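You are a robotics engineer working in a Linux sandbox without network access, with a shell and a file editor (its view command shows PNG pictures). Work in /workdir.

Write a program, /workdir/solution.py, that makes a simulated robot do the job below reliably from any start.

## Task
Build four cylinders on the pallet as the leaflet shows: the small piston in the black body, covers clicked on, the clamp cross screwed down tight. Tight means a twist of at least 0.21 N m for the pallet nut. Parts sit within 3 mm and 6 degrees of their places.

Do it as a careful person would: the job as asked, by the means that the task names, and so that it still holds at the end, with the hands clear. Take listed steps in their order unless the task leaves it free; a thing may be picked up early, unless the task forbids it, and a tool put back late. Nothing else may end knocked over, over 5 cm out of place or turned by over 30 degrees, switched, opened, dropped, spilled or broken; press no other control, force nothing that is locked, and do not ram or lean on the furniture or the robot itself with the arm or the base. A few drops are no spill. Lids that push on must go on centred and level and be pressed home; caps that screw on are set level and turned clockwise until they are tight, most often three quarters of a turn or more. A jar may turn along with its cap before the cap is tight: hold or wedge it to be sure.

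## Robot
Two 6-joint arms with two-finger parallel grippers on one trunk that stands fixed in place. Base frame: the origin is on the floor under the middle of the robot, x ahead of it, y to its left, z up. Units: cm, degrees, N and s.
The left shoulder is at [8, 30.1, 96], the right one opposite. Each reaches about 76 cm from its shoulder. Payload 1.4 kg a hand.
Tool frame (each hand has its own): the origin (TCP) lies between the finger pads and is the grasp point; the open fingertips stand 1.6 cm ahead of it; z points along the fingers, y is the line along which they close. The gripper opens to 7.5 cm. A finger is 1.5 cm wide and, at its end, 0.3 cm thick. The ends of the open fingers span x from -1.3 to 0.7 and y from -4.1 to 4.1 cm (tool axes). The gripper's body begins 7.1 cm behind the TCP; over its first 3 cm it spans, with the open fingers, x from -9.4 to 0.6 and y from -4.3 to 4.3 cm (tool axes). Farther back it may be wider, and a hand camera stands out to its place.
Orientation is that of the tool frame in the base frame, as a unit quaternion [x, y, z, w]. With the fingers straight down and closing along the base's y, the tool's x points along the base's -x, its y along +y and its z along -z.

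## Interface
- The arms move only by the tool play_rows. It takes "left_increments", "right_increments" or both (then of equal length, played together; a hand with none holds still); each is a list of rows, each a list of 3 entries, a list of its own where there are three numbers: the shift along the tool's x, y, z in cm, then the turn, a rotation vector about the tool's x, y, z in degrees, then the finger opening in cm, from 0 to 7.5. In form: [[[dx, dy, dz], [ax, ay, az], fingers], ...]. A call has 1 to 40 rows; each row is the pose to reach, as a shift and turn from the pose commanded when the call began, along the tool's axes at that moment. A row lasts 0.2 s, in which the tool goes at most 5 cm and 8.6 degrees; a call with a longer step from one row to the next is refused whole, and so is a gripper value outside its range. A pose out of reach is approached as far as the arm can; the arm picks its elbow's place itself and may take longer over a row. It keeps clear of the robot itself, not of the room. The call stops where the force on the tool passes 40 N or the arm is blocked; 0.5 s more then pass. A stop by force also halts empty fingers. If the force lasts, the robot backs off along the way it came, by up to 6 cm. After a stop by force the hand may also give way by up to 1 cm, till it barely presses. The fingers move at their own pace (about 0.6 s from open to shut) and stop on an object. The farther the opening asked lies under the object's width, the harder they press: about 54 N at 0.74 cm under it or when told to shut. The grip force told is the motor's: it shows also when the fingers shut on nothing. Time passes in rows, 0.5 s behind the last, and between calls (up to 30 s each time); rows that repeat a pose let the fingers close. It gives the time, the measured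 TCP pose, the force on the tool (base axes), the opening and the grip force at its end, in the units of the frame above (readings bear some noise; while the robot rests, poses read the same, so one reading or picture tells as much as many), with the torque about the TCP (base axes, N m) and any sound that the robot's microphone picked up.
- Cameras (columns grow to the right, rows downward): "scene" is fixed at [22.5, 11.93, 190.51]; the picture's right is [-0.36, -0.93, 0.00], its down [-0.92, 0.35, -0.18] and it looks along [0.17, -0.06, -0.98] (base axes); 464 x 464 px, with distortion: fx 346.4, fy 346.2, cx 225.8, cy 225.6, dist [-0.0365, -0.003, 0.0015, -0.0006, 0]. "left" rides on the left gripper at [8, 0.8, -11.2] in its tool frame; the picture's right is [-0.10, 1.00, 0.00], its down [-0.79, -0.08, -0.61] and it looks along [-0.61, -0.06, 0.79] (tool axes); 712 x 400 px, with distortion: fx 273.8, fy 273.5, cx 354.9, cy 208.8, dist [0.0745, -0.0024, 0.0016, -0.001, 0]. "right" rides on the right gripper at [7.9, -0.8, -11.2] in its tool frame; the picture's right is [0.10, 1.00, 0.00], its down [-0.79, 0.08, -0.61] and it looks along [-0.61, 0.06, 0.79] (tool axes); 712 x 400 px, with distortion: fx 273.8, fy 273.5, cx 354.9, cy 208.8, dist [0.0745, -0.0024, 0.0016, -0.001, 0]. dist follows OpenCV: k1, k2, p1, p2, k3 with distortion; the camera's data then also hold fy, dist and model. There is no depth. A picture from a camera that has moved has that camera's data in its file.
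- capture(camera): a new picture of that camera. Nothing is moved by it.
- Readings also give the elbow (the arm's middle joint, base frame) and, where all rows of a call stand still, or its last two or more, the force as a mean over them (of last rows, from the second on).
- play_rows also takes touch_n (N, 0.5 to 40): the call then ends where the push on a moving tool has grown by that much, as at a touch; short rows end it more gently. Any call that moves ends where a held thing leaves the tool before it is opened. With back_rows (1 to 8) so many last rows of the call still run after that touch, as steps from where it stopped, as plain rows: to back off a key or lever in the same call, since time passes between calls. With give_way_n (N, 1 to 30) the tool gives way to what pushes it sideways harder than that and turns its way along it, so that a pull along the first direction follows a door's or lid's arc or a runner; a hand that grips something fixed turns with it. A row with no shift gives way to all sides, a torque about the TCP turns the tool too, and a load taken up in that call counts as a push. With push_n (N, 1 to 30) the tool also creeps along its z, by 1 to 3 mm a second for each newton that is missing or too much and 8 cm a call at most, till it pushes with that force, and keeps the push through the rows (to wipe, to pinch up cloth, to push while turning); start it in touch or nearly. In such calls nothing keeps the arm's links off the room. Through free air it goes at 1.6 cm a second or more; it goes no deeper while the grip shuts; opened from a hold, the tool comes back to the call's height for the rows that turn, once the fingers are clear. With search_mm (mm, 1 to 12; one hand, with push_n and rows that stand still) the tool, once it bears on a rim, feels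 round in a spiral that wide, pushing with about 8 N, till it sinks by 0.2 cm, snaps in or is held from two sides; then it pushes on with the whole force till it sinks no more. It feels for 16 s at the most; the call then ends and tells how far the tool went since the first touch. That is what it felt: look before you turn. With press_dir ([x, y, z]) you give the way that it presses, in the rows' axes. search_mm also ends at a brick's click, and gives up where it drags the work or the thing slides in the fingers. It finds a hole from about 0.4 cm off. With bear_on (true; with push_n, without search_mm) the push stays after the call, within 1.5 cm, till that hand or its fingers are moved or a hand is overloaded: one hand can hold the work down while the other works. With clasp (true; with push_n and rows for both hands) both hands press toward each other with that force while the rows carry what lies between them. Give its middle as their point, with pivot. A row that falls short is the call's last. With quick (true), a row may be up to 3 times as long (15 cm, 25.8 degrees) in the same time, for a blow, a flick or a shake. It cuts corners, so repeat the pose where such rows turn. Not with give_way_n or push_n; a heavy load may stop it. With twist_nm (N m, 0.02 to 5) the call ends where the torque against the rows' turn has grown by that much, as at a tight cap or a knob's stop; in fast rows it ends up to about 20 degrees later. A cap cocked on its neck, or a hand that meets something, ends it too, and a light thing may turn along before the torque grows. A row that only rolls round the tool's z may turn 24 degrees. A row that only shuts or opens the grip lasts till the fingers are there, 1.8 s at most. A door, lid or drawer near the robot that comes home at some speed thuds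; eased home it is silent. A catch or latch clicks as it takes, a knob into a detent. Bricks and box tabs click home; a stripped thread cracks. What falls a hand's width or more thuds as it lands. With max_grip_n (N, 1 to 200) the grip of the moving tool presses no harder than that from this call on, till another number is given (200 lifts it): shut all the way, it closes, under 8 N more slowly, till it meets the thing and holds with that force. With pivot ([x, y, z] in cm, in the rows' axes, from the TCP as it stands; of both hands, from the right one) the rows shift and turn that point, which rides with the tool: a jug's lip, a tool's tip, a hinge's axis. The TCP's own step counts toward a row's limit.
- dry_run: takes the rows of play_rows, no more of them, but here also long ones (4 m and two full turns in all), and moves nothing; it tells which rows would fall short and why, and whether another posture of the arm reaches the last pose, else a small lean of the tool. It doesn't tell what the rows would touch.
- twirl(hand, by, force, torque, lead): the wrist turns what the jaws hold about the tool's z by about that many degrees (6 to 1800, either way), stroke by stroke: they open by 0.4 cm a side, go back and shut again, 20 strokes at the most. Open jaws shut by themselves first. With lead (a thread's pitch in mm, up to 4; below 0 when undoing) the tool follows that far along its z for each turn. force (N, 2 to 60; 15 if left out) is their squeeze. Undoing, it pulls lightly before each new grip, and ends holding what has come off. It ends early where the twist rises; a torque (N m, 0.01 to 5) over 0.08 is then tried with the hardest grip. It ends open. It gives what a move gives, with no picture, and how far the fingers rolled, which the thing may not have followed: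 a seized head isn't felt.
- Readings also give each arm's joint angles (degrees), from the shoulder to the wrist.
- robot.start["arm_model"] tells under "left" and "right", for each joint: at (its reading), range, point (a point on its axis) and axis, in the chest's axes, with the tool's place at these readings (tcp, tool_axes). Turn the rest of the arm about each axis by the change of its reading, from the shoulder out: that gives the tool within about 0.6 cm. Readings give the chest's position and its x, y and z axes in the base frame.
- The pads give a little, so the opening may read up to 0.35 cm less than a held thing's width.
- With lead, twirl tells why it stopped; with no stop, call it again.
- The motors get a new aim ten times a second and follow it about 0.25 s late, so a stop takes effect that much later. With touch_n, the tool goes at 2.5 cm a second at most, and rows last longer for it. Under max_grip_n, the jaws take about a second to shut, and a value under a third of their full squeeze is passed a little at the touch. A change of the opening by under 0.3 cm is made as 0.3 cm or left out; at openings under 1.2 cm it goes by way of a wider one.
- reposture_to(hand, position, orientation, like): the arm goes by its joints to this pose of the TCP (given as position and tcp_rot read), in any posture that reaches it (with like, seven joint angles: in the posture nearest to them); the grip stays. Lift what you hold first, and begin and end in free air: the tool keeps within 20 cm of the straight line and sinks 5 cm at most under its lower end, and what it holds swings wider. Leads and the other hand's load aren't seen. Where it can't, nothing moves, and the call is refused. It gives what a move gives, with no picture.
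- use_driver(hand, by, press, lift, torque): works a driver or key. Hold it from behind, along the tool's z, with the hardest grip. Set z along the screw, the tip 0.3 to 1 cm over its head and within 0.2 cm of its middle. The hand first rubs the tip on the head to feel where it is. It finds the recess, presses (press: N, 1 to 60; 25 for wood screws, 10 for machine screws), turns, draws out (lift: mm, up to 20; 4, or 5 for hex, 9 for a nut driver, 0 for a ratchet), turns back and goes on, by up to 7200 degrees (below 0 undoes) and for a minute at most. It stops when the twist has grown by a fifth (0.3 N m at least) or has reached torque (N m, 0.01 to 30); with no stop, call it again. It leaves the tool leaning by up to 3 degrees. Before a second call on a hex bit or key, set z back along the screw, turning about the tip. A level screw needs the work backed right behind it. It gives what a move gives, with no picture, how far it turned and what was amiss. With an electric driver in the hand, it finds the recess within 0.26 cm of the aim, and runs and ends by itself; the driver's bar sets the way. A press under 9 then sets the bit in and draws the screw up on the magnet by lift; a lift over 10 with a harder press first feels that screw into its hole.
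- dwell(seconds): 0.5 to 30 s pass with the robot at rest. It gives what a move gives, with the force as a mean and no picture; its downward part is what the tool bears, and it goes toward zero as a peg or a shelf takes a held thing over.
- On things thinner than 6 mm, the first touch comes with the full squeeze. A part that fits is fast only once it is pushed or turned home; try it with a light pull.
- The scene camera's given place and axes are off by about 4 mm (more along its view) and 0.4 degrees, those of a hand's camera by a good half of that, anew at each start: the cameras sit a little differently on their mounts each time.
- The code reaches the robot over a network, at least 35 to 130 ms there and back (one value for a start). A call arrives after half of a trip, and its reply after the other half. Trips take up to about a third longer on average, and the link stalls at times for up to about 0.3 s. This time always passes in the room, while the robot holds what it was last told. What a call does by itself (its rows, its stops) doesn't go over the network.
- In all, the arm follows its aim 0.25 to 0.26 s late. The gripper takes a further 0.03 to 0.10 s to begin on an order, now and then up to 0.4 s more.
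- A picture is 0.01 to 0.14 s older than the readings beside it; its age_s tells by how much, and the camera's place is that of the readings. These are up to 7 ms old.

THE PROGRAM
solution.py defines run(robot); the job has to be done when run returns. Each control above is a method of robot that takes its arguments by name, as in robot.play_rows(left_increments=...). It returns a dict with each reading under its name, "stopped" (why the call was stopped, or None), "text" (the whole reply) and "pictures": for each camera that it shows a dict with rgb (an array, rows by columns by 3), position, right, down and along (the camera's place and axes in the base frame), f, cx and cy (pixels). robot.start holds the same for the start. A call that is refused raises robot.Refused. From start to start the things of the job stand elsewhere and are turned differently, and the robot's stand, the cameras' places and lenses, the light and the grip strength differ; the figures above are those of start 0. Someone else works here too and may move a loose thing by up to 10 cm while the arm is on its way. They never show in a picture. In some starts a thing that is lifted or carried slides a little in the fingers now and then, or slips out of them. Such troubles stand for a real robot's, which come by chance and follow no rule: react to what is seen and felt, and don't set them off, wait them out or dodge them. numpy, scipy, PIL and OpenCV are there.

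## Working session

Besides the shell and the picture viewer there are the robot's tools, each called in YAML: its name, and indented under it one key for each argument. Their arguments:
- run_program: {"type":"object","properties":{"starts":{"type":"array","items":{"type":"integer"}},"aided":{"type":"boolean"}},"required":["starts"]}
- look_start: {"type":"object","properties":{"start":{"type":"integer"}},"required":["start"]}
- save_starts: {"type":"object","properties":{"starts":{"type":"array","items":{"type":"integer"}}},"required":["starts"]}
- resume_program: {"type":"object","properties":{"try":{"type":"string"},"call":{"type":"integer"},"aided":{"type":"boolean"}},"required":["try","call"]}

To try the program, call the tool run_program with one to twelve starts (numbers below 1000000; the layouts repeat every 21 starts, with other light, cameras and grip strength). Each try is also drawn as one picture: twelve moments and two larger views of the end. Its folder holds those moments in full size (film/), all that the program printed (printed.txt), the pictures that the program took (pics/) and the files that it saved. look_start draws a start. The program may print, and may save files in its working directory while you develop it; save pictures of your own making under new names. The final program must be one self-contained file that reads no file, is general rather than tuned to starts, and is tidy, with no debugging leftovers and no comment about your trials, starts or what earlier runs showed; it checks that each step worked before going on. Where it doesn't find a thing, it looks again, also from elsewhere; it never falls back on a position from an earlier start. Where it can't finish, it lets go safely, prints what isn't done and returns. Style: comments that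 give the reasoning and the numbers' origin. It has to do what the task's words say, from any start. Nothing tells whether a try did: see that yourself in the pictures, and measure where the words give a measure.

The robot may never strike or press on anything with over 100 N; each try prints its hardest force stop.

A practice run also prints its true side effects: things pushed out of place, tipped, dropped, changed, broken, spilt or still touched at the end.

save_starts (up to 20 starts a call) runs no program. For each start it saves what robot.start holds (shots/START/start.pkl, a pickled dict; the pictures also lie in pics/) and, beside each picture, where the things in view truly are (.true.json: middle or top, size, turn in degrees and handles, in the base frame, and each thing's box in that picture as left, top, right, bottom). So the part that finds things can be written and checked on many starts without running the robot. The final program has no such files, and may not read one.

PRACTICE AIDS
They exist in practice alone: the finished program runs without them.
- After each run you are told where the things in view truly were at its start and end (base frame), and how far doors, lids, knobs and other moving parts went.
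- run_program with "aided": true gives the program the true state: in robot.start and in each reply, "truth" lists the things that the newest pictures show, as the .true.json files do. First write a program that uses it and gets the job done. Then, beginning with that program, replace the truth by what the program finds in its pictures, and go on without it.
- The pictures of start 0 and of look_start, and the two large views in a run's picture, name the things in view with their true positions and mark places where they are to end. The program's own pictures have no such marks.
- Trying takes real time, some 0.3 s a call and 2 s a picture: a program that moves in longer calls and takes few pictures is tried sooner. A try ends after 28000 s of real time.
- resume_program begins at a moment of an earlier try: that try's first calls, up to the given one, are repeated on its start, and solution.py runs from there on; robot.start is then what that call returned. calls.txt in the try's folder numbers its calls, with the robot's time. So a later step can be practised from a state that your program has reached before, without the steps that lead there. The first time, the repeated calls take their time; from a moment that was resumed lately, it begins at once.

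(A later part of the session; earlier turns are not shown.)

```bash
cd /workdir; cat src/s60_world.py src/s65_room.py
```

```text
# ---------------------------------------------------------------- what is where


class Thing:
    def __init__(self, kind, at, slot):
        self.kind, self.at, self.slot = kind, at, slot
        # How often in a row it hasn't shown where it should, and how bright its wall has looked.
        self.placed, self.misses, self.shades = False, 0, []


class Eye:
    """A hand's camera: its mount as given and as found, and the errors of the arm that carries it."""

    def __init__(self, side, given_mount, slot):
        self.errors, self.slot = Errors(side), slot
        self.given_mount = self.mount = given_mount
        self.gain, self.opening = None, 7.5
        # The thing in the fingers, its width there, its pose in the tool frame, and that pose when it was taken or last slid.
        self.load = self.girth = self.hold = self.taken = None

    def hold_doubt(self, spread):
        """A covariance for steps of the load in its own frame, from their spread at the pads: level along the pads, across
        them, and up.  Every part is gripped by a round wall, so it turns about its own axis as easily as between the pads."""
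        tool = inv(self.taken)
        across = unit(tool[:3, 1] * [1, 1, 0])
        pads = pose(carry(tool, PAD), np.c_[np.cross(across, UP), across, UP])
        slopes = np.array([step_of(pads @ step_pose(0.01 * e) @ inv(pads)) * 100 for e in np.eye(6)]).T
        return slopes * np.square(spread) @ slopes.T + np.diag([0, 0, 0, 0, 0, spread[4] ** 2])


class View:
    """What one picture told: per thing its pose, the share of its edges that were found, and how many there were."""

    def __init__(self, picture, eye, read):
        self.picture, self.eye, self.read = picture, eye, read
        self.poses, self.shares, self.counts = {}, {}, {}

    def camera(self, values=None):
        return self.eye.errors.true(self.read, values) @ self.eye.mount

    def hand(self):
        eye = self.eye
        return hand_solids(inv(eye.mount), eye.opening) + ([(eye.load.kind.shape, inv(eye.mount) @ eye.hold)] if eye.load else [])

    def shows(self, thing):
        return self.shares.get(thing, 0) >= least_share(thing.kind) and self.counts[thing] >= 4

    def astray(self, fixed):
        """Whether things are well in view, and yet none of them fits.  With fixed, only those count that can't have moved."""
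        seen = [t for t, count in self.counts.items() if count > 30 and t is not self.eye.load
                and (t.placed and t.kind in (BASE, PALLET, CROSS) or not fixed)]
        return bool(seen) and not any(self.shows(t) for t in seen)


def least_share(kind):
    """The share of its edges that a thing shows where it truly is.  Bare metal shows fewer."""
    return 0.45 if kind in (SPRING, BODIES[SILVER], LARGE_PISTON, SMALL_PISTON) else 0.55


def convincing(kind, share, count):
    """Whether a fit is good enough to tell a part that wasn't known to be there."""
    return share >= least_share(kind) + 0.2 and count >= (6 if kind is SPRING else 12)


class World:
    """A Kalman filter over both arms' errors and the poses of all things, fed by the hands' pictures."""

    # What a single picture gets wrong about a thing however many edges it shows: cm and degrees.
    SCATTER = np.array([0.025, 0.025, 0.025, 0.15, 0.15, 0.15])
    # How well a part's pose at the pads is known when it has been taken, and when it may have slid between them.
    FIRM, LOOSE = (0.06, 0.05, 0.06, 0.4, 0.8, 0.4), (0.15, 0.06, 0.4, 0.6, 4.0, 0.6)

    def __init__(self):
        self.doubt = np.diag(np.tile(Errors.SPREAD, 2) ** 2)
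        self.eyes, self.things = [], []
        # For each kind, the places that a part of it has gone from; and the kinds of those that have only just fallen.
        self.gone, self.dropped = {}, []
        # The middles of 1 cm cells over all that the arms reach, and which of them have been seen as bare wood.
        self.cells = np.stack(np.meshgrid(np.arange(15.0, 90), np.arange(-70.0, 80), indexing="ij"), -1)
        self.bare = np.zeros(self.cells.shape[:2], bool)

    def add_eye(self, side, given_mount):
        self.eyes.append(Eye(side, given_mount, len(self.eyes) * len(Errors.SPREAD)))
        return self.eyes[-1]

    def add(self, kind, at):
        """A part that has been found.  It is a missing one, if it lies where that stood or there would be too many otherwise."""
        lost = sorted((t for t in self.all_of(kind) if t.misses), key=lambda t: norm(t.at[:2, 3] - at[:2, 3]))
        if lost and (norm(lost[0].at[:2, 3] - at[:2, 3]) < 2 * kind.radius or len(self.all_of(kind)) >= kind.count):
            self.things.remove(lost[0])
        self.things.append(Thing(kind, at, len(self.doubt)))
        self.doubt = np.pad(self.doubt, (0, 6))
        return self.things[-1]

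    def lay(self, thing, at, spread=(0.4, 0.4, 0.4, 5, 5, 5)):
        """The thing is now at this pose, give or take these shifts and turns along and about the base's axes."""
        own = slice(thing.slot, thing.slot + 6)
        self.doubt[own] = self.doubt[:, own] = 0
        self.doubt[own, own] = np.diag(spread) ** 2
        thing.at, thing.misses = at, 0

    def put(self, thing, at, spread):
        """The thing now stands upright here, give or take spread (cm)."""
        yaw_spread = min(np.degrees(spread / thing.kind.radius), 6.0) if thing.kind.period else 0.01
        self.lay(thing, upright(*at[:3, 3], yaw_of(at)), (spread, spread, 0, 0, 0, yaw_spread))

    def forget(self, thing):
        self.things.remove(thing)
        self.gone.setdefault(thing.kind, []).append(thing.at[:2, 3])

    def drop(self, thing):
        self.forget(thing)
        self.dropped.append(thing.kind)

    def unsettle(self, eye):
        """The hand may be far from where it is thought to be, in this posture."""
        local = np.arange(len(Errors.SPREAD))[Errors.LOCAL] + eye.slot
        self.doubt[local, local] += np.repeat([0.6, 1.5], 3) ** 2

    def stir(self, thing, spread):
        """The thing has been touched, and may have moved by that much."""
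        self.doubt[[thing.slot, thing.slot + 1], [thing.slot, thing.slot + 1]] += spread ** 2

    def scatter(self, thing):
        return self.SCATTER * (4 if thing.kind is SPRING else 1)

    def standing(self):
        return [t for t in self.things if all(t is not eye.load for eye in self.eyes)]

    def all_of(self, kind):
        return [t for t in self.things if t.kind is kind]

    def open_view(self, eye, data, reading):
        """The camera's place is reckoned from the tool's reading, since it is by that reading that the hand is steered."""
        view = View(Picture(data, eye.gain), eye, reading)
        eye.gain = view.picture.gain
        errors = eye.errors
        q = joints_for(errors.side, view.read)[0]
        kept = errors.fading(q)
        local = np.arange(len(Errors.SPREAD))[Errors.LOCAL] + eye.slot
        errors.values[Errors.LOCAL] *= kept
        errors.posture = q
        self.doubt[local] *= kept
        self.doubt[:, local] *= kept
        self.doubt[local, local] += (1 - kept ** 2) * Errors.SPREAD[Errors.LOCAL] ** 2
        return view

    def in_view(self, view):
        to_camera = inv(view.camera())
        found = []
        for thing in self.standing():
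            middle = carry(to_camera @ thing.at, UP * thing.kind.height / 2)
            corners = carry(to_camera @ thing.at, np.r_[ring(thing.kind.radius, 0, 6), [UP * thing.kind.height]])
            if norm(middle) < 55 and (view.picture.inside(view.picture.project(corners), 0) & (corners[:, 2] > 3)).any():
                found.append(thing)
        return found

    def background(self, view, without=()):
        to_camera = inv(view.camera())
        return ([(t.kind.shape, to_camera @ t.at) for t in self.in_view(view) if t not in without and not t.misses]
                + [(TABLE, to_camera @ pose(UP * TABLE_Z))])

    def fit(self, view, things, scatter):
        """Fits the things to the view.  Returns the fit, and its unknowns' slopes and covariance."""
        eye, camera = view.eye, view.camera()
        to_camera, values = inv(camera), eye.errors.values
        slopes = np.zeros((6 + 6 * len(things), len(self.doubt)))
        for k, e in enumerate(np.eye(len(values))):
            slopes[:6, eye.slot + k] = step_of(inv(view.camera(values + 0.01 * e)) @ camera) * 100
        for i, thing in enumerate(things):
            slopes[6 + 6 * i:12 + 6 * i, thing.slot:thing.slot + 6] = block_diag(thing.at[:3, :3].T, thing.at[:3, :3].T)
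        spread = [[0.02] * 3 + [0.04] * 3] + [scatter.get(t, self.scatter(t)) for t in things]
        doubt = slopes @ self.doubt @ slopes.T + np.diag(np.concatenate(spread) ** 2)
        solids = [(t.kind.shape, to_camera @ t.at) for t in things]
        # The first search along each edge reaches over two standard deviations of where the things show.
        shifts = [np.sqrt(np.trace(doubt[:3, :3]) + np.trace(doubt[6 + 6 * i:9 + 6 * i, 6 + 6 * i:9 + 6 * i])) / norm(at[:3, 3])
                  for i, (_, at) in enumerate(solids)]
        pixels = 1.2 * view.picture.focal[0] * (max(shifts, default=0) + np.radians(np.sqrt(np.trace(doubt[3:6, 3:6]))))
        reaches = [r for r in (13, 8, 5) if r < 1.6 * pixels] + [4, 2]
        fit = Fit(view.picture, solids, doubt, self.background(view, things), view.hand(), reaches, int(min(pixels, 40)) if pixels > 8 else 0)
        return fit, slopes, doubt

    def fit_load(self, view):
        """Finds where the part sits in the fingers.  Its place on the bench told its distance from the camera better
        than its size does, so that is kept unless the picture shows that it has slid."""
        eye = view.eye
        loose, firm = eye.hold_doubt(self.LOOSE), eye.hold_doubt(self.FIRM)
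        down = inv(view.camera())[:3, :3] @ -UP
        fit = None
        # A part slides the way its weight pulls it, by up to a centimetre at a time, and its axis stays midway between
        # the fingers.  Such a fit is believed only where it shows clearly more edges.
        slides = np.arange(0.45, 1.4 if eye.girth == eye.load.kind.width else 2.8, 0.45)
        for slide, reaches in [(0, (4, 2)), (0, (8, 5, 3, 2))] + [(slide, (5, 3, 2)) for slide in slides]:
            first = moved(inv(eye.mount) @ eye.taken, slide * down)
            other = Fit(view.picture, [(eye.load.kind.shape, first)], block_diag(1e-6 * np.eye(6), loose), self.background(view),
                        hand_solids(inv(eye.mount), eye.opening), reaches)
            centred = abs(carry(eye.mount @ other.poses[0], np.outer((0, 3), UP))[:, 1]).max() < 0.3
            if fit is None:
                fit, start, needed = other, eye.taken, other.shares[0] + 0.08
            elif centred and other.shares[0] > needed:
                fit, start, needed = other, eye.mount @ first, other.shares[0]
            if needed > 0.95:
                break
        view.shares[eye.load], view.counts[eye.load], view.load_fit = fit.shares[0], fit.counts[0], fit
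        if not view.shows(eye.load):
            return
        own = inv(fit.doubt[6:, 6:])
        noise = inv(own - 0.999 * inv(loose))
        seen = noise @ own @ fit.state[6:]
        noise += np.diag(self.scatter(eye.load) ** 2)
        surprise = seen @ np.linalg.solve(firm + noise, seen)
        slid = surprise > 16 or not np.allclose(start, eye.taken)
        doubt = loose if slid else firm
        eye.hold = start @ step_pose(doubt @ np.linalg.solve(doubt + noise, seen))
        note("    hold", "share %.2f/%d" % (fit.shares[0], fit.counts[0]), "surprise %.1f" % surprise, "loose", fit.state[6:], "used", step_of(inv(eye.taken) @ eye.hold))
        if slid:
            eye.taken = eye.hold

    def learn(self, view, scatter=None):
        """Fits all that the view should show, and takes what fits into the filter."""
        eye = view.eye
        if eye.load:
            self.fit_load(view)
        # A spring inside its body shows too little of itself.
        things = tried = [t for t in self.in_view(view) if not (t.placed and t.kind is SPRING)]
        for _ in range(3):
            if not things:
                break
            fit, slopes, doubt = self.fit(view, things, scatter or {})
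            for thing, share, count in zip(things, fit.shares, fit.counts):
                view.shares[thing], view.counts[thing] = share, count
            # A thing that doesn't fit has been moved, or is hidden by something unknown; it mustn't pull the rest.
            wrong = [t for t in things if view.counts[t] >= 4 and not view.shows(t)]
            if not wrong:
                self.update(view, things, fit, slopes, doubt)
                break
            things = [t for t in things if t not in wrong]
        for thing in tried:
            if view.counts[thing] >= 4:
                thing.misses = 0 if view.shows(thing) or thing.placed else thing.misses + 1
            if thing.kind in (BODIES[BLACK], BODIES[SILVER]) and view.shows(thing) and not thing.placed:
                self.judge_wall(view, thing)

    def judge_wall(self, view, body):
        """Black or silver: all views of the body's wall have a say."""
        camera = view.camera()
        facing = np.degrees(np.arctan2(*carry(inv(body.at), camera[:3, 3])[1::-1]))
        points = carry(inv(camera) @ body.at, np.concatenate([ring(1.98, z, 7, facing - 55, facing + 55) for z in (1.2, 2.4)]))
        pixels = view.picture.project(points)
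        seen = view.picture.inside(pixels) & (cast(self.background(view) + view.hand(), points / points[:, 2:])[0] > points[:, 2] - 0.3)
        if seen.sum() > 5:
            body.shades.append(np.median(view.picture.sample(view.picture.rgb, pixels[seen, None]).sum(-1)) / COLOUR[WOOD].sum())
            body.kind = BODIES[BLACK if np.median(body.shades) < BLACK_WALL else SILVER]

    def judge_pins(self, view, base):
        """Only its pins tell the base plate's ends apart.  Returns how many more edges speak for its yaw than against."""
        at, doubt = inv(view.camera()) @ view.poses[base], np.diag(np.repeat([0.01, 0.01, 0.03, 0.1], 3) ** 2)
        room = self.background(view, [base]) + [(BARE_PLATE, at)]
        fits = [Fit(view.picture, [(PIN_PAIR, at @ upright(0, 0, 0, yaw))], doubt, room, view.hand(), (2, 2)) for yaw in (0, 180)]
        return (fits[0].shares[0] - fits[1].shares[0]) * min(fit.counts[0] for fit in fits)

    def update(self, view, things, fit, slopes, doubt):
        eye = view.eye
        gain = self.doubt @ slopes.T @ inv(doubt)
        self.doubt -= gain @ (doubt - fit.doubt) @ gain.T
        self.doubt = (self.doubt + self.doubt.T) / 2
        change = gain @ fit.state
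        # The errors act on the camera's pose not quite linearly; a second step makes up for that.
        own = slice(eye.slot, eye.slot + len(Errors.SPREAD))
        camera = view.camera()
        left_over = slopes[:6] @ change - step_of(inv(view.camera(eye.errors.values + change[own])) @ camera)
        change[own] += Errors.SPREAD ** 2 * (slopes[:6, own].T @ np.linalg.solve(slopes[:6, own] * Errors.SPREAD ** 2 @ slopes[:6, own].T, left_over))
        for other in self.eyes:
            other.errors.values += change[other.slot:other.slot + len(Errors.SPREAD)]
        for thing in self.things:
            step = change[thing.slot:thing.slot + 6]
            thing.at = pose(thing.at[:3, 3] + step[:3], turn(step[3:]) @ thing.at[:3, :3])
        camera = view.camera()
        for thing, at in zip(things, fit.poses):
            view.poses[thing] = camera @ at
        view.fit = fit

    def confirm(self, view, kind, at, without=()):
        """Fits one part by itself near a pose.  Returns the share of its edges found, their number and its pose."""
        camera = view.camera()
        to_camera = inv(camera)
        room = self.background(view, without)
        # While the arm's errors are little known, the bench top's height and slope in the picture are so too.
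        own = slice(view.eye.slot, view.eye.slot + 6)
        loose = np.sqrt(np.diag(self.doubt)[own] / Errors.SPREAD[:6] ** 2)[3:5].max()
        doubt = np.diag(np.r_[[0.01] * 6, 0.5, 0.5, 0.05 + 1.5 * loose, [0.2 + 4 * loose] * 2, 5.0 if kind.period else 0.01] ** 2)
        tries = []
        for yaw in (0, 180) if kind.period == 360 else (0,):
            fit = Fit(view.picture, [(kind.shape, to_camera @ at @ upright(0, 0, 0, yaw))], doubt, room, view.hand(),
                      reaches=(13, 8, 5, 3, 2) if kind.period else (4, 3, 2))
            tries.append((fit.shares[0], fit.counts[0], camera @ fit.poses[0]))
        return max(tries, key=lambda found: found[0])

    def discover(self, view, kinds):
        """Adds the standing parts of these kinds that the view shows and that aren't known yet, and drops those that are gone."""
        camera = view.camera()
        to_camera = inv(camera)
        search = Search(view.picture, camera, self.background(view)[:-1] + view.hand())
        for thing in [t for t in self.standing() if t.misses]:
            _, _, radius, top = thing.kind.columns[0]
            if all(search.wood_at(carry(thing.at, ring(0.6 * radius, 0, 6))[:, :2], height).all() for height in (0, top)):
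                self.forget(thing)
        new = []
        for kind in kinds:
            for at, score in search.places(kind):
                if score < (0.85 if kind is SPRING else 0.6):
                    continue
                share, count, at = self.confirm(view, kind, at)
                if convincing(kind, share, count) and all(norm(t.at[:2, 3] - at[:2, 3]) > max(t.kind.width, kind.width) / 2 + 0.5
                                                          for t in self.standing() if not t.misses):
                    new.append(self.add(kind, at))
                    self.put(new[-1], pose((*at[:2, 3], TABLE_Z), at[:3, :3]), 2.0 if kind is BASE else 0.4)
                    search.explain([(kind.shape, to_camera @ at)])
                    self.things = [t for t in self.things if not (t.misses and norm(t.at[:2, 3] - at[:2, 3]) < kind.width / 2 + 1)]
        near = norm(self.cells - camera[:2, 3], axis=-1) < 3.1 * (camera[2, 3] - TABLE_Z)
        self.bare[near] |= search.wood_at(self.cells[near])
        return new

    def loose_search(self, view):
        return LooseSearch(view.picture, view.camera(), self.background(view), view.hand())

    def discover_fallen(self, searches, kind, middle, reach, also=()):
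        """The pose, within reach of middle or one of also, in which a part that may have fallen fits the pictures best; or None."""
        columns = np.concatenate([columns_of(t) for t in self.standing() if t.placed])
        fits = [LooseFit(searches, kind, at) for at in loose_poses(searches, kind, middle, reach, columns)[:40 + 15 * len(searches)]]
        fits += [LooseFit(searches, kind, at, (0.15, 1.5)) for at in also]
        fits = [fit for fit in fits if convincing(kind, fit.share, fit.count) and kind.lowest(fit.at) > TABLE_Z - 0.7]
        if not fits:
            return None
        best = max(fits, key=lambda fit: (fit.share - least_share(kind)) * fit.count + 0.15 * fit.inner)
        if kind in BODIES.values():
            # Turned end for end a body has the same outline; only its bore tells which way it lies.
            twin = LooseFit(searches, kind, best.at @ pose(UP * BODY_TOP, turn([180, 0, 0])), (0.03, 0.5))
            best = max(best, twin, key=lambda fit: fit.inner if fit.count else -np.inf)
        note("    loose", len(fits), best.share, best.count, best.inner)
        return best.at


# ---------------------------------------------------------------- room for the hand

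# The robot's beam, on which both arms stand: its front face and its top, with the room that dry_run asks for.
BEAM_X, BEAM_TOP = 17.4, 86.0
# The point of the pads that a part's axis runs through; for any tilt that axis leaves the pads by their lowest corner.
PAD = np.array([0.1, 0.0, 0.7])
FINGER_CORNER, FAR_CORNER = np.array([FINGER_NEAR, 0.0, 1.4]), np.array([FINGER_LEVELS[0][1], 0.0, 1.4])


def hand_points(opening, mount):
    """Points on the hand's skin (tool frame), each with the room that it needs under it."""
    points = []
    levels = np.array(FINGER_LEVELS)[::-1]
    for z in np.r_[np.arange(1.4, -2, -0.6), np.arange(-2.6, -7.3, -0.9)]:
        far, inner, outer = [np.interp(z, levels[:, 0], levels[:, k]) for k in (1, 2, 3)]
        for x in np.linspace(FINGER_NEAR, far, int((FINGER_NEAR - far) / 1.1) + 2):
            points += [(x, side * (opening / 2 + y), z, 0.02 + 0.1 * (1.4 - z)) for side in (1, -1) for y in (inner, outer + 0.1)]
    points += [(x, y, -6.2, 0.8) for x in (0.8, -3, -6, -9.4) for y in np.linspace(-4.4, 4.4, 9)]
    points += [(x - 4.4, y, z, 1.0) for z in (-10, -14, -18) for x, y, _ in ring(5.0, 0, 10)]
    camera = mount[:3, 3]
    points += [(*(share * camera + (1 - share) * np.array([0, 0, -11.0])), 1.5) for share in np.linspace(0.1, 0.9, 6)]
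    # The camera's housing lies behind its lens; its size was felt by lowering it onto the bench.
    points += [(*spot, 0.5) for spot in carry(mount, list(itertools.product((-1.4, 0, 1.4), (-0.7, 1.2), (-2.3, -1.1, 0.2))))]
    return np.array(points)


def load_points(kind, hold):
    """The same for a part in the fingers.  It may hang askew by 4 degrees."""
    points = np.concatenate([ring(r, z, 8) + [x, y, 0] for x, y, r, top in kind.columns[::1 + len(kind.columns) // 40] for z in (0, top)])
    if kind is PALLET:
        points = np.r_[points[::7], frame_points(7.9, 6.2, 0)]
    return np.c_[carry(hold, points), 0.07 * norm(points[:, :2], axis=1)]


def columns_of(thing):
    """Upright cylinders (x, y, top, radius) that contain the thing.  A leaning column takes several."""
    x, y, radius, top = thing.kind.columns.T
    slant = np.sin(np.radians(lean_of(thing.at)))
    return np.concatenate([np.c_[carry(thing.at, np.c_[x, y, share * top]) + np.outer(radius * slant, UP), radius]
                           for share in ((1,) if lean_of(thing.at) < 3 else (1, 0.67, 0.33, 0))])


class Room:
    """For each height, the level distance from every place to the nearest thing that rises above it."""

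    CELL, CORNER, SIZE = 0.2, np.array([0.0, -75.0]), (480, 780)

    def __init__(self, columns):
        columns = np.array(columns)
        tops = np.ceil(columns[:, 2] * 5 - 0.3) / 5
        self.tops = np.r_[np.unique(tops), BEAM_TOP]
        free = np.ones(self.SIZE, np.uint8)
        free[:int(BEAM_X / self.CELL)] = 0
        self.distance = np.full((len(self.tops) + 1,) + self.SIZE, 30.0, np.float32)
        for k, top in list(enumerate(self.tops))[::-1]:
            for x, y, _, r in columns[tops == top]:
                middle = np.rint(([x, y] - self.CORNER) / self.CELL * 16).astype(int)[::-1]
                cv2.circle(free, tuple(middle.tolist()), int((r / self.CELL - 0.3) * 16), 0, -1, shift=4)
            self.distance[k] = cv2.distanceTransform(free, cv2.DIST_L2, 5) * self.CELL

    def clearance(self, poses, points, extra=0.0):
        """For each pose, the least level distance of the points to things that come within their room plus extra."""
        spots = np.einsum("...ij,pj->...pi", poses[..., :3, :3], points[:, :3]) + poses[..., None, :3, 3]
        height = spots[..., 2] - points[:, 3] - extra
        i, j = np.moveaxis(np.rint((spots[..., :2] - self.CORNER) / self.CELL).astype(int).clip(0, np.array(self.SIZE) - 1), -1, 0)
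        return (self.distance[np.searchsorted(self.tops, height), i, j] * (height > TABLE_Z)).min(-1)
```

```bash
cd /workdir; cat src/s50_kin.py src/s70_arm.py
```

```text
# ---------------------------------------------------------------- the arms' geometry
# Lengths are those of robot.start["arm_model"].  side is +1 for the left arm and -1 for the right one.

UPPER_ARM, FOREARM, FOREARM_BEND, WRIST_LINK = 26.4, 25.225, 13.76, 7.4
SHOULDER_OUT = 2.0
WRIST_TO_TCP = np.array([4.4, 0.0, 16.63])
# The joints' ranges, less a degree.
JOINT_LOW, JOINT_HIGH = np.array([-100, -80, 3, -87, 3, -117]), np.array([100, 100, 170, 87, 177, 117])


def root_of(side):
    return np.array([6.0, 30.0 * side, 96.0])


def orient(yaw, tilt):
    """Tool axes with the fingers closing on a level line, tipped up from straight down by tilt, toward yaw."""
    return turn([0, 0, yaw]) @ turn([0, -tilt, 0]) @ np.diag([-1.0, 1.0, -1.0])


def joint_frames(side, q):
    """The frame behind each joint; the joints turn about their z, y, y, y, x and z."""
    links = (pose(root_of(side), turn([0, 0, -side * q[0]])), pose((SHOULDER_OUT, 0, 0), turn([0, q[1], 0])),
             pose((0, 0, UPPER_ARM), turn([0, q[2] - FOREARM_BEND, 0])), pose((0, 0, FOREARM), turn([0, q[3] + FOREARM_BEND, 0])),
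             pose((0, 0, WRIST_LINK), turn([-side * (q[4] - 90), 0, 0])), pose((0, 0, 0), turn([0, 0, -side * q[5]])))
    return list(itertools.accumulate(links, np.matmul))


def tool_for(side, q):
    return joint_frames(side, q)[-1] @ pose(WRIST_TO_TCP)


def joints_for(side, at):
    """Joint angles for tool poses, and how far from the shoulder they put the wrist (cm).  Toward a pose out of reach
    the elbow stays 4 degrees short of straight."""
    x, z = at[..., :3, 0], at[..., :3, 2]
    w = at[..., :3, 3] - at[..., :3, :3] @ WRIST_TO_TCP - root_of(side)
    ahead = unit(w * [1, 1, 0])
    across = np.cross(UP, ahead)
    pitch = np.arctan2((z * ahead).sum(-1), -z[..., 2])
    r = norm(w[..., :2], axis=-1) - SHOULDER_OUT - WRIST_LINK * np.sin(pitch)
    h = w[..., 2] + WRIST_LINK * np.cos(pitch)
    stretch = np.hypot(r, h)
    bend = np.arccos(np.clip((stretch ** 2 - UPPER_ARM ** 2 - FOREARM ** 2) / (2 * UPPER_ARM * FOREARM), -1, 0.9976))
    shoulder = np.arctan2(r, h) - np.arctan2(FOREARM * np.sin(bend), UPPER_ARM + FOREARM * np.cos(bend))
    unrolled = -(ahead * np.cos(pitch)[..., None] + UP * np.sin(pitch)[..., None])
    roll = np.arctan2((x * np.cross(z, unrolled)).sum(-1), (x * unrolled).sum(-1))
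    q = np.degrees([-side * np.arctan2(w[..., 1], w[..., 0]), shoulder, bend, np.pi - pitch - shoulder - bend,
                    side * np.arcsin(np.clip((z * across).sum(-1), -1, 1)), -side * roll])
    return np.moveaxis(q, 0, -1) + [0, 0, FOREARM_BEND, -FOREARM_BEND, 90, 0], stretch


def within_ranges(side, at):
    """The pose, or one near it that the arm can take."""
    q, stretch = joints_for(side, at)
    return at if stretch < 51.59 and (JOINT_LOW <= q).all() and (q <= JOINT_HIGH).all() else tool_for(side, q.clip(JOINT_LOW, JOINT_HIGH))


class Errors:
    """Why a hand isn't where it is read: offsets of the joints, the arm's root and the tool, and sag under weight.

    The last six numbers take up what is left over in one posture; they fade as the arm leaves it.
    """

    SPREAD = np.r_[[1.5, 1.5, 1.5, 3.5, 3.5, 3.5], [0.6] * 3, [0.6] * 3, [0.25] * 3, [0.4] * 3, [0.6] * 3, [0.07] * 3, [0.12] * 3]
    LOCAL = slice(21, 27)

    def __init__(self, side):
        self.side, self.values, self.posture = side, np.zeros(len(self.SPREAD)), np.zeros(6)

    def fading(self, q):
        return np.exp(-norm(q - self.posture) / 25.0)

    def parts(self, q, values):
        """The joints' offsets, and the poses in front of and behind the arm."""
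        frames = joint_frames(self.side, q)
        # The shoulder, the elbow and the wrist sag by the level distance to the hand; 40 cm gives the stated number.
        levers = [(frames[5][:3, 3] + 8 * frames[5][:3, 2] - f[:3, 3]) @ frames[0][:3, 0] / 40 for f in frames[1:4]]
        root = pose(root_of(self.side))
        return (values[:6] + np.r_[0, values[18:21] * levers, 0, 0], root @ step_pose(values[6:12]) @ inv(root),
                step_pose(values[12:18] + values[self.LOCAL] * self.fading(q)))

    def true(self, read, values=None):
        q = joints_for(self.side, read)[0]
        offsets, front, back = self.parts(q, self.values if values is None else values)
        return front @ tool_for(self.side, q + offsets) @ inv(tool_for(self.side, q)) @ read @ back

    def read(self, true):
        """The reading at which the tool is truly at this pose, or as near to it as the arm's length allows."""
        q = joints_for(self.side, true)[0]
        for _ in range(3):
            offsets, front, back = self.parts(q, self.values)
            q = joints_for(self.side, inv(front) @ true @ inv(back))[0] - offsets
        return tool_for(self.side, q)


# ---------------------------------------------------------------- moving an arm


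class Trouble(Exception):
    """A step didn't work out; the text says how."""


class Dropped(Trouble):
    """The part has left the fingers."""


class Hopeless(Trouble):
    """Trying again wouldn't help."""


OUT_OF_REACH = "out of reach"
# The joints' stiffness (N m per radian), from pressing the fingertips on the bench.
STIFFNESS = np.array([80.0, 80.0, 80.0, 10.0, 10.0, 10.0])
STEADY_PICTURES = 14


def between(a, b, share):
    return pose(a[:3, 3] + share * (b - a)[:3, 3], a[:3, :3] @ turn(share * turn_of(inv(a) @ b)))


def rows_needed(a, b, length, angle=8.2):
    return int(max(1, np.ceil(norm((b - a)[:3, 3]) / length), np.ceil(norm(turn_of(inv(a) @ b)) / angle)))


def line(a, b, length, angle=8.2):
    count = rows_needed(a, b, length, angle)
    return [between(a, b, (k + 1) / count) for k in range(count)]


class Arm:
    """One arm.  Poses are true ones unless they are called readings; the aim is the reading last commanded."""

    def __init__(self, robot, world, name):
        self.robot, self.world, self.name, self.side = robot, world, name, 1 if name == "left" else -1
        self.take(robot.start)
        self.aim, self.opening, self.trim, self.halted = self.reading, 7.5, np.zeros(6), False
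        self.snaps, self.checks = 0, STEADY_PICTURES
        self.eye = world.add_eye(self.side, inv(self.reading) @ Picture(robot.start["pictures"][name]).read)
        self.errors = self.eye.errors

    def take(self, reply):
        def read(what):
            return np.array(reply[f"{self.name}_{what}"], float)

        self.reading = pose(read("position"), Rotation.from_quat(read("tcp_rot")).as_matrix())
        self.force, self.torque, self.width = read("contact_force"), read("wrist_torque"), float(read("gripper_width"))
        self.text = reply["text"]

    def tool(self):
        return self.errors.true(self.reading)

    def strain(self, poses):
        """For tool poses: the wrist's distance from the shoulder, and how far the joints are from their stops."""
        offsets, front, back = self.errors.parts(joints_for(self.side, self.reading)[0], self.errors.values)
        q, stretch = joints_for(self.side, inv(front) @ poses @ inv(back))
        q = q - offsets
        return stretch, np.minimum(q - JOINT_LOW, JOINT_HIGH - q).min(-1)

    def play(self, readings, opening=None, **options):
        """Commands one reading per row.  Returns why the arm stopped early, or None."""
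        self.opening = self.opening if opening is None else float(np.clip(opening, 0, 7.5))
        readings = [within_ranges(self.side, at) for at in readings]
        # A row may be 5 cm and 8.6 degrees long.
        readings = [at for a, b in zip([self.aim] + readings[:-1], readings) for at in line(a, b, 4.9, 8.5)]
        for first in range(0, len(readings), 40):
            steps = [step_of(inv(self.aim) @ at) for at in readings[first:first + 40]]
            rows = [[step[:3].tolist(), step[3:].tolist(), self.opening] for step in steps]
            try:
                reply = self.robot.play_rows(**{self.name + "_increments": rows}, **options)
            except self.robot.Refused as refusal:
                raise Trouble(f"a move was refused: {refusal}")
            self.take(reply)
            self.aim, self.eye.opening = readings[first + len(rows) - 1], self.width
            self.snaps += bool(re.search("heard.*(snap|click)", self.text))
            # A row that falls short ends the call too.
            stopped = reply["stopped"] or (OUT_OF_REACH if OUT_OF_REACH in self.text else None)
            if stopped:
                self.aim, self.trim, self.halted = self.reading, np.zeros(6), True
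            if self.eye.load and self.opening == 0 and self.width < self.eye.girth - 0.6:
                raise Dropped(f"the {self.eye.load.kind.name} left the fingers")
            if stopped:
                return stopped
        return None

    def grip(self, opening, **options):
        self.play([self.aim], opening, **options)

    def trimmed(self, reading):
        return pose(reading[:3, 3] + self.trim[:3], turn(self.trim[3:]) @ reading[:3, :3])

    def go(self, at, length=1.0, learn=1.0, opening=None, **options):
        """A straight, short move.  Friction holds each joint some 0.3 degrees off its command; what that leaves over
        (or the share of it in learn) is added to the next commands."""
        reading = self.errors.read(at)
        stopped = self.play(line(self.aim, self.trimmed(reading), length, 6.0), opening, **options)
        if not stopped:
            self.learn(reading, learn)
        return stopped

    def learn(self, reading, share):
        left_over = turn_of(reading @ inv(self.reading))
        self.trim[:3] = np.clip(self.trim[:3] + share * (reading - self.reading)[:3, 3], -1.6, 1.6)
        self.trim[3:] = np.clip(self.trim[3:] + 0.7 * share * left_over * (abs(left_over) > 0.3), -2.5, 2.5)

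    def settle(self, at, level, height, tries=4, length=0.6):
        """Goes there, and again till the tool is within level of the place and within height of its height."""
        for _ in range(tries):
            miss = (self.tool() - at)[:3, 3]
            if norm(miss[:2]) < level and abs(miss[2]) < height and norm(turn_of(inv(at) @ self.tool())) < 0.8:
                break
            if self.go(at, length):
                raise Trouble(f"the {self.name} hand met something")

    def straining(self, reading, force):
        """The command that makes the soft joints push with this force (N, base axes) while the tool is held at a reading."""
        q = joints_for(self.side, reading)[0]
        slopes = [(tool_for(self.side, q + 0.1 * e) - tool_for(self.side, q))[:3, 3] / 100 / np.radians(0.1) for e in np.eye(6)]
        return tool_for(self.side, q + np.degrees(np.array(slopes) @ force / STIFFNESS))

    def pushing(self, at, force):
        return self.trimmed(self.straining(self.errors.read(at), force))

    def wiggle(self, at):
        """Presses down with 3 N and circles twice with up to 0.8 N, which frees the joints from their friction and lets
        a part find its chamfer.  A command that merely lies lower would push outward nearly as hard as down."""
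        sizes = np.r_[np.linspace(0.2, 0.8, 6), [0.8] * 8, 0.5, 0.2]
        return self.play([self.pushing(at, turn(UP * 360 / 7 * k)[:, 0] * size - UP * min(3, 1 + k)) for k, size in enumerate(sizes)])

    def rise(self, by):
        """Straight up.  A stop leaves the robot's own command known to a centimetre only; in free air the tool shows it."""
        self.go(self.within_reach(moved(self.tool(), UP * by)), 0.9, learn=0)
        if self.halted:
            self.aim, self.halted = self.reading, False

    def within_reach(self, at, stretch=51.1):
        """The pose, drawn toward the shoulder if need be."""
        while self.strain(at)[0] > stretch:
            at = moved(at, 0.1 * unit((root_of(self.side) - at[:3, 3]) * [1, 1, 0]))
        return at

    def travel(self, goal, room, opening=None):
        """A long move through free air.  Where a row falls short, the rest of the way is planned anew."""
        heavy = bool(self.eye.load) and self.eye.load.kind is PALLET
        for _ in range(3):
            rows = self.route(goal, room, opening)
            stopped = self.play([self.straining(at, UP * PALLET_WEIGHT) for at in rows] if heavy else rows, opening)
            if stopped != OUT_OF_REACH:
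                break
        if stopped:
            raise Trouble(f"the {self.name} hand was stopped on its way: {stopped}")
        if self.halted:
            self.aim, self.halted = self.reading, False
        self.trim = np.r_[(self.aim - self.reading)[:3, 3], turn_of(self.aim @ inv(self.reading)) * heavy]

    def route(self, goal, room, opening):
        """Straight up, across by the joints as low as the things allow, and straight down to the goal."""
        start = self.tool()
        points = hand_points(max(self.width, opening or 0), self.eye.mount)
        if self.eye.load:
            points = np.r_[points, load_points(self.eye.load.kind, self.eye.hold)]
        # A part may have been moved unseen, so nothing passes lower than the tallest of them (4.6 cm) and 1 cm more.
        lowest = max(max(min(at[2, 3], 88.0), at[2, 3] + TABLE_Z + 5.6 - carry(at, points[:, :3])[:, 2].min()) for at in (start, goal))
        for height in np.arange(lowest, 104, 1.0):
            ends = [self.within_reach(moved(at, UP * max(0, height - at[2, 3]))) for at in (start, goal)]
            q0, q1 = [joints_for(self.side, self.errors.read(at))[0] for at in ends]
            across = np.array([tool_for(self.side, q0 + share * (q1 - q0)) for share in np.linspace(0, 1, 31)])
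            true = np.array([self.errors.true(across[0]) @ inv(across[0]), self.errors.true(across[-1]) @ inv(across[-1])])
            path = [between(*true, share) @ at for share, at in zip(np.linspace(0, 1, 31), across)]
            # On the move the tool strays from its command by up to a centimetre.
            if room.clearance(np.array(path), points, 1.2).min() > 1.5:
                break
        else:
            raise Trouble("there is no free way for the hand")
        # The first and the last row are short, to start and end gently.
        pace = np.cumsum([0] + [max(norm((b - a)[:3, 3]) / (3.6 if self.eye.load else 4.5), norm(turn_of(inv(a) @ b)) / 7.8)
                                for a, b in zip(across[:-1], across[1:])])
        marks = np.r_[0.4, np.linspace(0.4, pace[-1] - 0.4, int(pace[-1] + 0.2) + 1)[1:], pace[-1]] if pace[-1] > 1 else pace[-1:]
        last = self.errors.read(goal)
        up = line(self.aim, across[0], 2.0) if ends[0][2, 3] > start[2, 3] + 0.3 else []
        over = [tool_for(self.side, q0 + share * (q1 - q0)) for share in np.interp(marks, pace, np.linspace(0, 1, 31))]
        down = line(across[-1], last, 1.6) if ends[1][2, 3] > goal[2, 3] + 0.05 else []
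        rows = up + over + down
        return rows + rows[-1:]

    def capture(self):
        return self.robot.capture(camera=self.name)["pictures"][self.name]

    def picture(self):
        """A picture and its reading.  After a move the wrist may tremble for a second, which throws a picture off by degrees
        though the readings hardly show it.  So each is checked against a second one, till enough in a row have been steady."""
        data = self.capture()
        for _ in range(5 if self.checks > 0 else 0):
            before, data = data, self.capture()
            note("    drift", drift(before, data))
            if drift(before, data) < 1.0:
                break
            self.checks = STEADY_PICTURES
            self.play([self.aim] * 2)
            data = self.capture()
        self.checks -= 1
        return data, self.reading

    def look(self, scatter=None):
        """A picture, taken into what is known.  One that doesn't fit is taken again; if the fixed things still don't show
        where they should, the arm's errors are greater than was thought."""
        for attempt in range(3):
            view = self.world.open_view(self.eye, *self.picture())
            self.world.learn(view, scatter)
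            if not view.astray(fixed=attempt > 0) or attempt == 2:
                return view
            self.checks = max(self.checks, 2)
            self.play([self.aim] * 2)
            if attempt:
                self.world.unsettle(self.eye)
```

```bash
cd /workdir; cat src/s75_plan.py
```

```text
# ---------------------------------------------------------------- planning the grips
# Straight down, the arms reach only 49 cm, so most grips are tilted.  A part stays upright only if it is put down
# with the tilt that it was taken with.  Where no tilt suits both ends, it is put down in between and taken anew.

TILTS = np.r_[np.arange(0.0, 50, 5), np.arange(50, 69, 2)]
YAWS = np.arange(-180.0, 180, 5)
GRIP_AXES = np.array([[orient(yaw, tilt) for yaw in YAWS] for tilt in TILTS])
# To stand a fallen part up, the fingers may point back as well; beyond 50 degrees the gripper's body meets the bench.
SWINGS = np.arange(-50.0, 66, 5)
SWING_AXES = np.array([[orient(yaw, tilt) for yaw in YAWS] for tilt in SWINGS])
# One more putting down and taking up costs as much as a grip with no room to spare.
HOP_COST = 6.0
# How much wider than a part the fingers stand when they come down on it, let it go, and swing back round the nut.
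TAKE_GAP, LEAVE_GAP, SWING_GAP = 1.8, 1.0, 2.2
# A part comes to rest this far over its seat before it is lined up.
HOVER = 1.9


def tip_pose(place, axes, over=FINGER_CORNER):
    """The tool's poses, for the given axes, that have the lowest finger corner as high as place and a point over it."""
    out = np.zeros(axes.shape[:-2] + (4, 4))
    out[..., :3, :3], out[..., 3, 3] = axes, 1
    out[..., :2, 3] = place[:2] - (axes @ over)[..., :2]
    out[..., 2, 3] = place[2] - (axes @ FINGER_CORNER)[..., 2]
    return out


class Grip:
    """How a part lies between the fingers.  What is too far away for a firm grip is pinched near its top, where the
    camera clears the bench at a steeper tilt.  The straight arm (51.5 cm) may then fall short by what the fingertips
    still catch, and by the 0.4 cm to which its reach is known."""

    def __init__(self, kind, far=False):
        self.height, self.point = kind.finger_heights[far], PAD + UP * 0.35 * far
        self.opening = kind.width + TAKE_GAP
        self.stretch = 52.45 + 0.15 * kind.width if far else 50.7

    def pose(self, at, axes):
        """The tool's poses that hold a part at this pose; the axes are those for a part that stands upright."""
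        return pose(at[:3, 3], leaning(at)) @ tip_pose(UP * self.height, axes, self.point)


class Pinch:
    """A grip from above on a round part that lies anyhow."""

    def __init__(self, kind, gap):
        self.kind, self.opening, self.height = kind, kind.width + gap, np.mean(kind.finger_heights) - 0.35
        self.waist = UP * (self.height + 0.7)

    @staticmethod
    def over(place, floor, axes):
        """The tool's poses that have the pads' middle at the place, or as near as the fingertips can come to the floor."""
        out = tip_pose(place, axes, PAD)
        tips = np.minimum(axes @ FINGER_CORNER, axes @ FAR_CORNER)[..., 2]
        out[..., 2, 3] = np.maximum(place[2] - (axes @ PAD)[..., 2], floor + 0.15 - tips)
        return out

    def pose(self, at, axes):
        """The same for a part at this pose, with the axes turned so that the fingers close square to it."""
        y = unit(axes[..., 1] - (axes[..., 1] @ at[:3, 2])[..., None] * at[:3, 2])
        x = unit(np.cross(y, axes[..., 2]))
        return self.over(carry(at, self.waist), max(self.kind.lowest(at), TABLE_Z), np.stack([x, y, np.cross(x, y)], -1))


class Hop:
    """One carrying of a part: the arm, its grip, the tool's axes where it takes the part, and the part's pose at the end."""

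    def __init__(self, cost, thing, arm, grip, axes, goal, last):
        self.cost, self.thing, self.arm, self.grip, self.axes, self.goal, self.last = cost, thing, arm, grip, axes, goal, last


def cheapest(hops):
    return min((hop for hop in hops if hop and np.isfinite(hop.cost)), key=lambda hop: hop.cost, default=None)


def pose_costs(arm, poses, room, opening, rise, askew=0.0, stretch_liked=48.0, stretch_most=50.7):
    """What the poses for all tilts and yaws cost at one place, from which the hand also has to rise; infinite where
    they can't be taken.  The yaw liked best is askew from the arm's own bearing."""
    stretch, spare = arm.strain(poses)
    above = arm.strain(poses + pose(UP * rise) - np.eye(4))[0]
    can = (stretch < stretch_most) & (above < stretch_most + 0.5) & (spare > 4)
    gap = np.zeros(can.shape)
    gap[can] = room.clearance(poses[can], hand_points(opening, arm.eye.mount))
    out = poses[0, :, :3, 3].mean(0) - root_of(arm.side)
    off = wrap(YAWS - np.degrees(np.arctan2(out[1], out[0])) - askew)
    tilt = np.degrees(np.arctan2(-poses[..., 2, 0], -poses[..., 2, 2]))
    cost = (((tilt - 22) / 25) ** 2 + (off / 70) ** 2 + (np.maximum(stretch - stretch_liked, 0) / 2) ** 2
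            + (np.maximum(1.5 - gap, 0) / 0.5) ** 2 + (np.maximum(14 - spare, 0) / 10) ** 2)
    return np.where(can & (gap > 0.3), cost, np.inf)


def join(take, leave):
    """For each turn of the part (in steps of YAWS from 0): the cost of the best pair of grips, its tilt and first yaw."""
    count = len(YAWS)
    later = (np.arange(count)[:, None] + np.arange(count)) % count
    both = (take[:, None, :] + leave[:, later]).transpose(1, 0, 2).reshape(count, -1)
    return both.min(1), *np.unravel_index(both.argmin(1), take.shape)


def free_turns(kind, needed):
    """For each turn as in join: nothing where it is the needed one, and else an infinite cost."""
    return np.where(abs(wrap(YAWS + 180 - needed, kind.period)) <= 2.5, 0, np.inf) if kind.period else np.zeros(len(YAWS))


class Planner:
    def __init__(self, world, arms):
        self.world, self.arms = world, arms

    def room(self, without=(), axis=None):
        """The room between the standing things.  What stands on the given axis belongs between the fingers."""
        columns = np.concatenate([columns_of(t) for t in self.world.standing() if t not in without])
        return Room(columns if axis is None else columns[norm(columns[:, :2] - axis[:2], axis=1) > 0.4])

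    def room_round(self, thing, without=()):
        """The room for the hand that takes the thing."""
        own = columns_of(thing)
        own = own[np.resize(norm(thing.kind.columns[:, :2], axis=1) > 0.4, len(own))]
        return Room(np.concatenate([own] + [columns_of(t) for t in self.world.standing() if t is not thing and t not in without]))

    def final_room(self):
        """The room beside the finished work."""
        base = self.world.all_of(BASE)[0]
        stacks = carry(base.at, [(x, y, 6.8) for (x, y), _ in NESTS])
        return Room(np.r_[columns_of(base), columns_of(Thing(PALLET, moved(base.at, UP * BASE_TOP), None)), np.c_[stacks, [2.0] * 4]])

    def costs(self, kind, at, room, gap=TAKE_GAP, rise=4.5, askew=0, far=False):
        """For each arm, what its grips on a part at this pose cost."""
        grip = Grip(kind, far)
        poses = grip.pose(at, GRIP_AXES)
        return {arm: pose_costs(arm, poses, room, kind.width + gap, rise, askew, stretch_most=grip.stretch) for arm in self.arms}

    def least_cost(self, kind, at, room, far=False):
        return min(costs.min() for costs in self.costs(kind, at, room, far=far).values())

    def spots(self, thing, room, liked, apart=5.0, count=6):
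        """A few free places on the bench near the liked one, each with the cost of the turns (as in join): infinite where
        the thing doesn't fit."""
        world, kind = self.world, thing.kind
        # What the thing covers now is bench too.
        covered = [norm(world.cells - c[:2], axis=-1) < c[3] + 2.0 for c in columns_of(thing)]
        bare = cv2.morphologyEx((world.bare | np.any(covered, 0)).astype(np.uint8), cv2.MORPH_CLOSE, np.ones((3, 3)))
        inside = cv2.distanceTransform(np.pad(bare, 1), cv2.DIST_L2, 5)[1:-1, 1:-1]
        places = world.cells[inside > (6.5 if kind is PALLET else kind.radius + 1.5)]
        points = load_points(kind, np.eye(4)) * [1, 1, 0, 0] + [0, 0, 0.05, 0]
        yaws = yaw_of(thing.at) + YAWS + 180 if kind.period else np.zeros(1)
        places = places[np.argsort(norm(places - liked, axis=1))]
        found = []
        while len(places) and len(found) < count:
            poses = np.array([upright(*places[0], TABLE_Z, yaw) for yaw in yaws])
            cells = np.rint(np.array([carry(at, points[:, :3])[:, :2] for at in poses]) - world.cells[0, 0]).astype(int)
            cells = cells.clip(0, np.array(bare.shape) - 1)
            fits = (room.clearance(poses, points) > (1.0 if kind.period else 2.2)) & bare[cells[..., 0], cells[..., 1]].all(1)
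            if fits.any():
                found.append((pose(poses[0, :3, 3]), np.where(np.broadcast_to(fits, YAWS.shape), 0, np.inf)))
            places = places[norm(places - places[0], axis=1) > (apart if fits.any() else 1.5)]
        return found

    def hop(self, thing, takes, leaves, rest, goal, last=False, far=False):
        """The cheapest hop to the goal's place, where rest is the cost from each turn on."""
        hops, grip = [], Grip(thing.kind, far)
        for arm in self.arms:
            cost, tilt, yaw = join(takes[arm], leaves[arm])
            k = (cost + rest).argmin()
            hops.append(Hop((cost + rest)[k], thing, arm, grip, GRIP_AXES[tilt[k], yaw[k]],
                            upright(*goal[:3, 3], yaw_of(leaning(thing.at).T @ thing.at[:3, :3]) + YAWS[k] + 180), last))
        return cheapest(hops)

    def plan(self, thing, goal, rise, relay, askew):
        """The first hop of the cheapest way to bring the thing to its goal pose, or None."""
        kind, count = thing.kind, len(YAWS)
        right_turn = free_turns(kind, yaw_of(goal) - yaw_of(thing.at))
        takes = self.costs(kind, thing.at, self.room_round(thing), askew=askew)
        leaves = self.costs(kind, goal, self.room([thing], goal[:3, 3]), LEAVE_GAP, rise, askew)
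        hops = [self.hop(thing, takes, leaves, right_turn, goal, True)]
        if relay and not (hops[0] and hops[0].cost < HOP_COST + 2):
            room = self.room([thing])
            # The nearer the middle between the arms, the more grips there are; the pallet mostly needs room to turn.
            spots = self.spots(thing, room, [44.0, 30.0] if kind is PALLET else [38.0, np.clip(thing.at[1, 3], -8, 8)])
            grips = [self.costs(kind, at, room, askew=askew) for at, _ in spots]
            later = (np.arange(count)[:, None] + np.arange(count)) % count

            def onward(a, b, rest):
                """The cost from each turn at a, by one more hop to b, where rest is the cost from each turn on."""
                return HOP_COST + (np.min([join(a[arm], b[arm])[0] for arm in self.arms], 0) + rest[later]).min(1)

            rests = [fits + onward(a, leaves, right_turn) for a, (_, fits) in zip(grips, spots)]
            for _ in range(2 if kind.period else 1):
                rests = [fits + np.min([rest] + [onward(a, b, r) for b, r in zip(grips, rests)], 0)
                         for a, (_, fits), rest in zip(grips, spots, rests)]
            hops += [self.hop(thing, takes, grip, rest, at) for (at, _), grip, rest in zip(spots, grips, rests)]
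        return cheapest(hops)

    def aside(self, thing, keep_off=None):
        """A hop, by whatever grip, to a place on the bench from which the thing can be taken at any time, or None.
        With keep_off, that place is out of the way of a hand that takes this other thing."""
        kind, here, room, final = thing.kind, self.room_round(thing), self.room([thing]), self.final_room()
        root = min((root_of(arm.side)[:2] for arm in self.arms), key=lambda root: norm(thing.at[:2, 3] - root))
        out = thing.at[:2, 3] - root
        spots = [(at, fits + self.least_cost(kind, at, final)) for at, fits in self.spots(thing, room, root + unit(out) * min(norm(out), 54), 4.0, 16)
                 if norm((at - thing.at)[:2, 3]) > 3 and (not keep_off or norm((at - keep_off.at)[:2, 3]) > 20)]
        for far in (False, True):
            takes = self.costs(kind, thing.at, here, far=far)
            if any(np.isfinite(costs).any() for costs in takes.values()):
                hop = cheapest(self.hop(thing, takes, self.costs(kind, at, room, far=far), rest, at, far=far) for at, rest in spots)
                if hop:
                    return hop
        return None

    def make_way(self, thing):
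        """A hop that brings the thing nearer, or else one that takes a loose part out of the way to it."""
        hop = self.aside(thing)
        near = sorted((t for t in self.world.standing() if not t.placed and 0 < norm((t.at - thing.at)[:2, 3]) < 20),
                      key=lambda t: -norm((t.at - thing.at)[:2, 3]))
        for far in () if hop else (False, True):
            def reached(without):
                return np.isfinite(self.least_cost(thing.kind, thing.at, self.room_round(thing, without), far))

            if reached(near):
                for other in list(near):
                    near = near if not reached(set(near) - {other}) else [t for t in near if t is not other]
                return cheapest(self.aside(other, thing) for other in near)
        return hop

    def turn_over(self, thing, gap):
        """A hop that stands a fallen round part up, by swinging the hand about the line on which its fingers close.
        Where no swing is long enough, the part is laid on its side nearer the robot, for the next one."""
        kind, grip, axis = thing.kind, Pinch(thing.kind, gap), thing.at[:3, 2]
        here, room, opening = self.room_round(thing), self.room([thing]), grip.opening
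        poses = grip.pose(thing.at, SWING_AXES)
        # The fingers have to close across the part's axis, and not on a wider piece of it.
        shut = hand_points(kind.width + 0.3, self.arms[0].eye.mount) * [1, 1, 1, 0] + [0, 0, 0, 1]
        x, y, z, _ = np.einsum("tyij,pj->ityp", inv(thing.at) @ poses, shut)
        met = np.any([(np.hypot(x, y) < r + 0.1) & (-0.2 < z) & (z < top + 0.2) for _, _, r, top in kind.columns], (0, -1))
        square = (abs(SWING_AXES[..., 1] @ axis) < 0.045) & ~met
        # The lean that is left, for each first tilt, first yaw and last tilt.
        ahead = np.degrees(np.arctan2(np.c_[np.cos(np.radians(YAWS)), np.sin(np.radians(YAWS))] @ axis[:2], axis[2]))
        left = abs(wrap(ahead[:, None] + SWINGS[:, None, None] - SWINGS))
        on_side = pose(axes=turn([0, 95, 0]))
        endings = ((grip.waist[2], np.where(left <= kind.rights, 8 * (left / kind.rights) ** 2, np.inf)),
                   (-kind.lowest(on_side @ pose(-grip.waist)), np.where(abs(left - 95) <= 8, 5 * HOP_COST, np.inf)))
        hops = []
        for arm in self.arms:
            takes = np.where(square, pose_costs(arm, poses, here, opening, 4.5), np.inf)
            for spot, _ in self.spots(thing, room, [37.0, 22.0 * arm.side], 7.0, 4) if np.isfinite(takes).any() else ():
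                for height, rest in endings:
                    ends = Pinch.over(spot[:3, 3] + UP * height, TABLE_Z, SWING_AXES)
                    leaves = pose_costs(arm, ends, room, opening, 4.5)
                    cost = takes[..., None] + leaves.min(1) + rest
                    tilt, yaw, last = np.unravel_index(cost.argmin(), cost.shape)
                    end = ends[last, leaves[last].argmin()]
                    goal = end @ inv(poses[tilt, yaw]) @ thing.at
                    low = min(kind.lowest(goal), carry(end, [FINGER_CORNER, FAR_CORNER])[:, 2].min() - 0.1)
                    hops.append(Hop(cost.min(), thing, arm, grip, SWING_AXES[tilt, yaw], moved(goal, UP * (TABLE_Z - low)), False))
        return cheapest(hops)

    def press_posture(self, place, opening, liked):
        """The arm and the tool's axes for pressing down at a place, or None.  The soft wrist gives way and the robot stops unless
        it stands nearly over the fingertips, as it does at a tilt of 12 degrees."""
        poses = tip_pose(place, GRIP_AXES)
        costs = np.array([pose_costs(arm, poses, self.room(axis=place), opening, HOVER) + (arm is not liked) for arm in self.arms])
        costs += ((TILTS[:, None] - 12) / 8) ** 2
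        which, tilt, yaw = np.unravel_index(costs.argmin(), costs.shape)
        return (self.arms[which], GRIP_AXES[tilt, yaw]) if np.isfinite(costs.min()) else None

    def strokes(self, place):
        """The arm, the tilt and the last and first yaw of the strokes that turn the nut: up to 120 degrees long, and well
        short of the arm's full stretch, where a small turn of the hand makes the elbow swing."""
        options = []
        for arm in self.arms:
            costs = pose_costs(arm, Grip(NUT).pose(pose(place), GRIP_AXES), self.room(axis=place), NUT.width + SWING_GAP, 3.0, 0, 46.5)
            for count in (25, 21, 17, 13, 9, 5):
                worst = np.lib.stride_tricks.sliding_window_view(costs, count, axis=1).max(-1)
                row, column = np.unravel_index(worst.argmin(), worst.shape)
                options.append((worst.min() + 50 / count, arm, TILTS[row], YAWS[column], YAWS[column + count - 1]))
        cost, *best = min(options, key=lambda option: option[0])
        if not np.isfinite(cost):
            raise Hopeless("there is no room to turn the nut")
        return best
```

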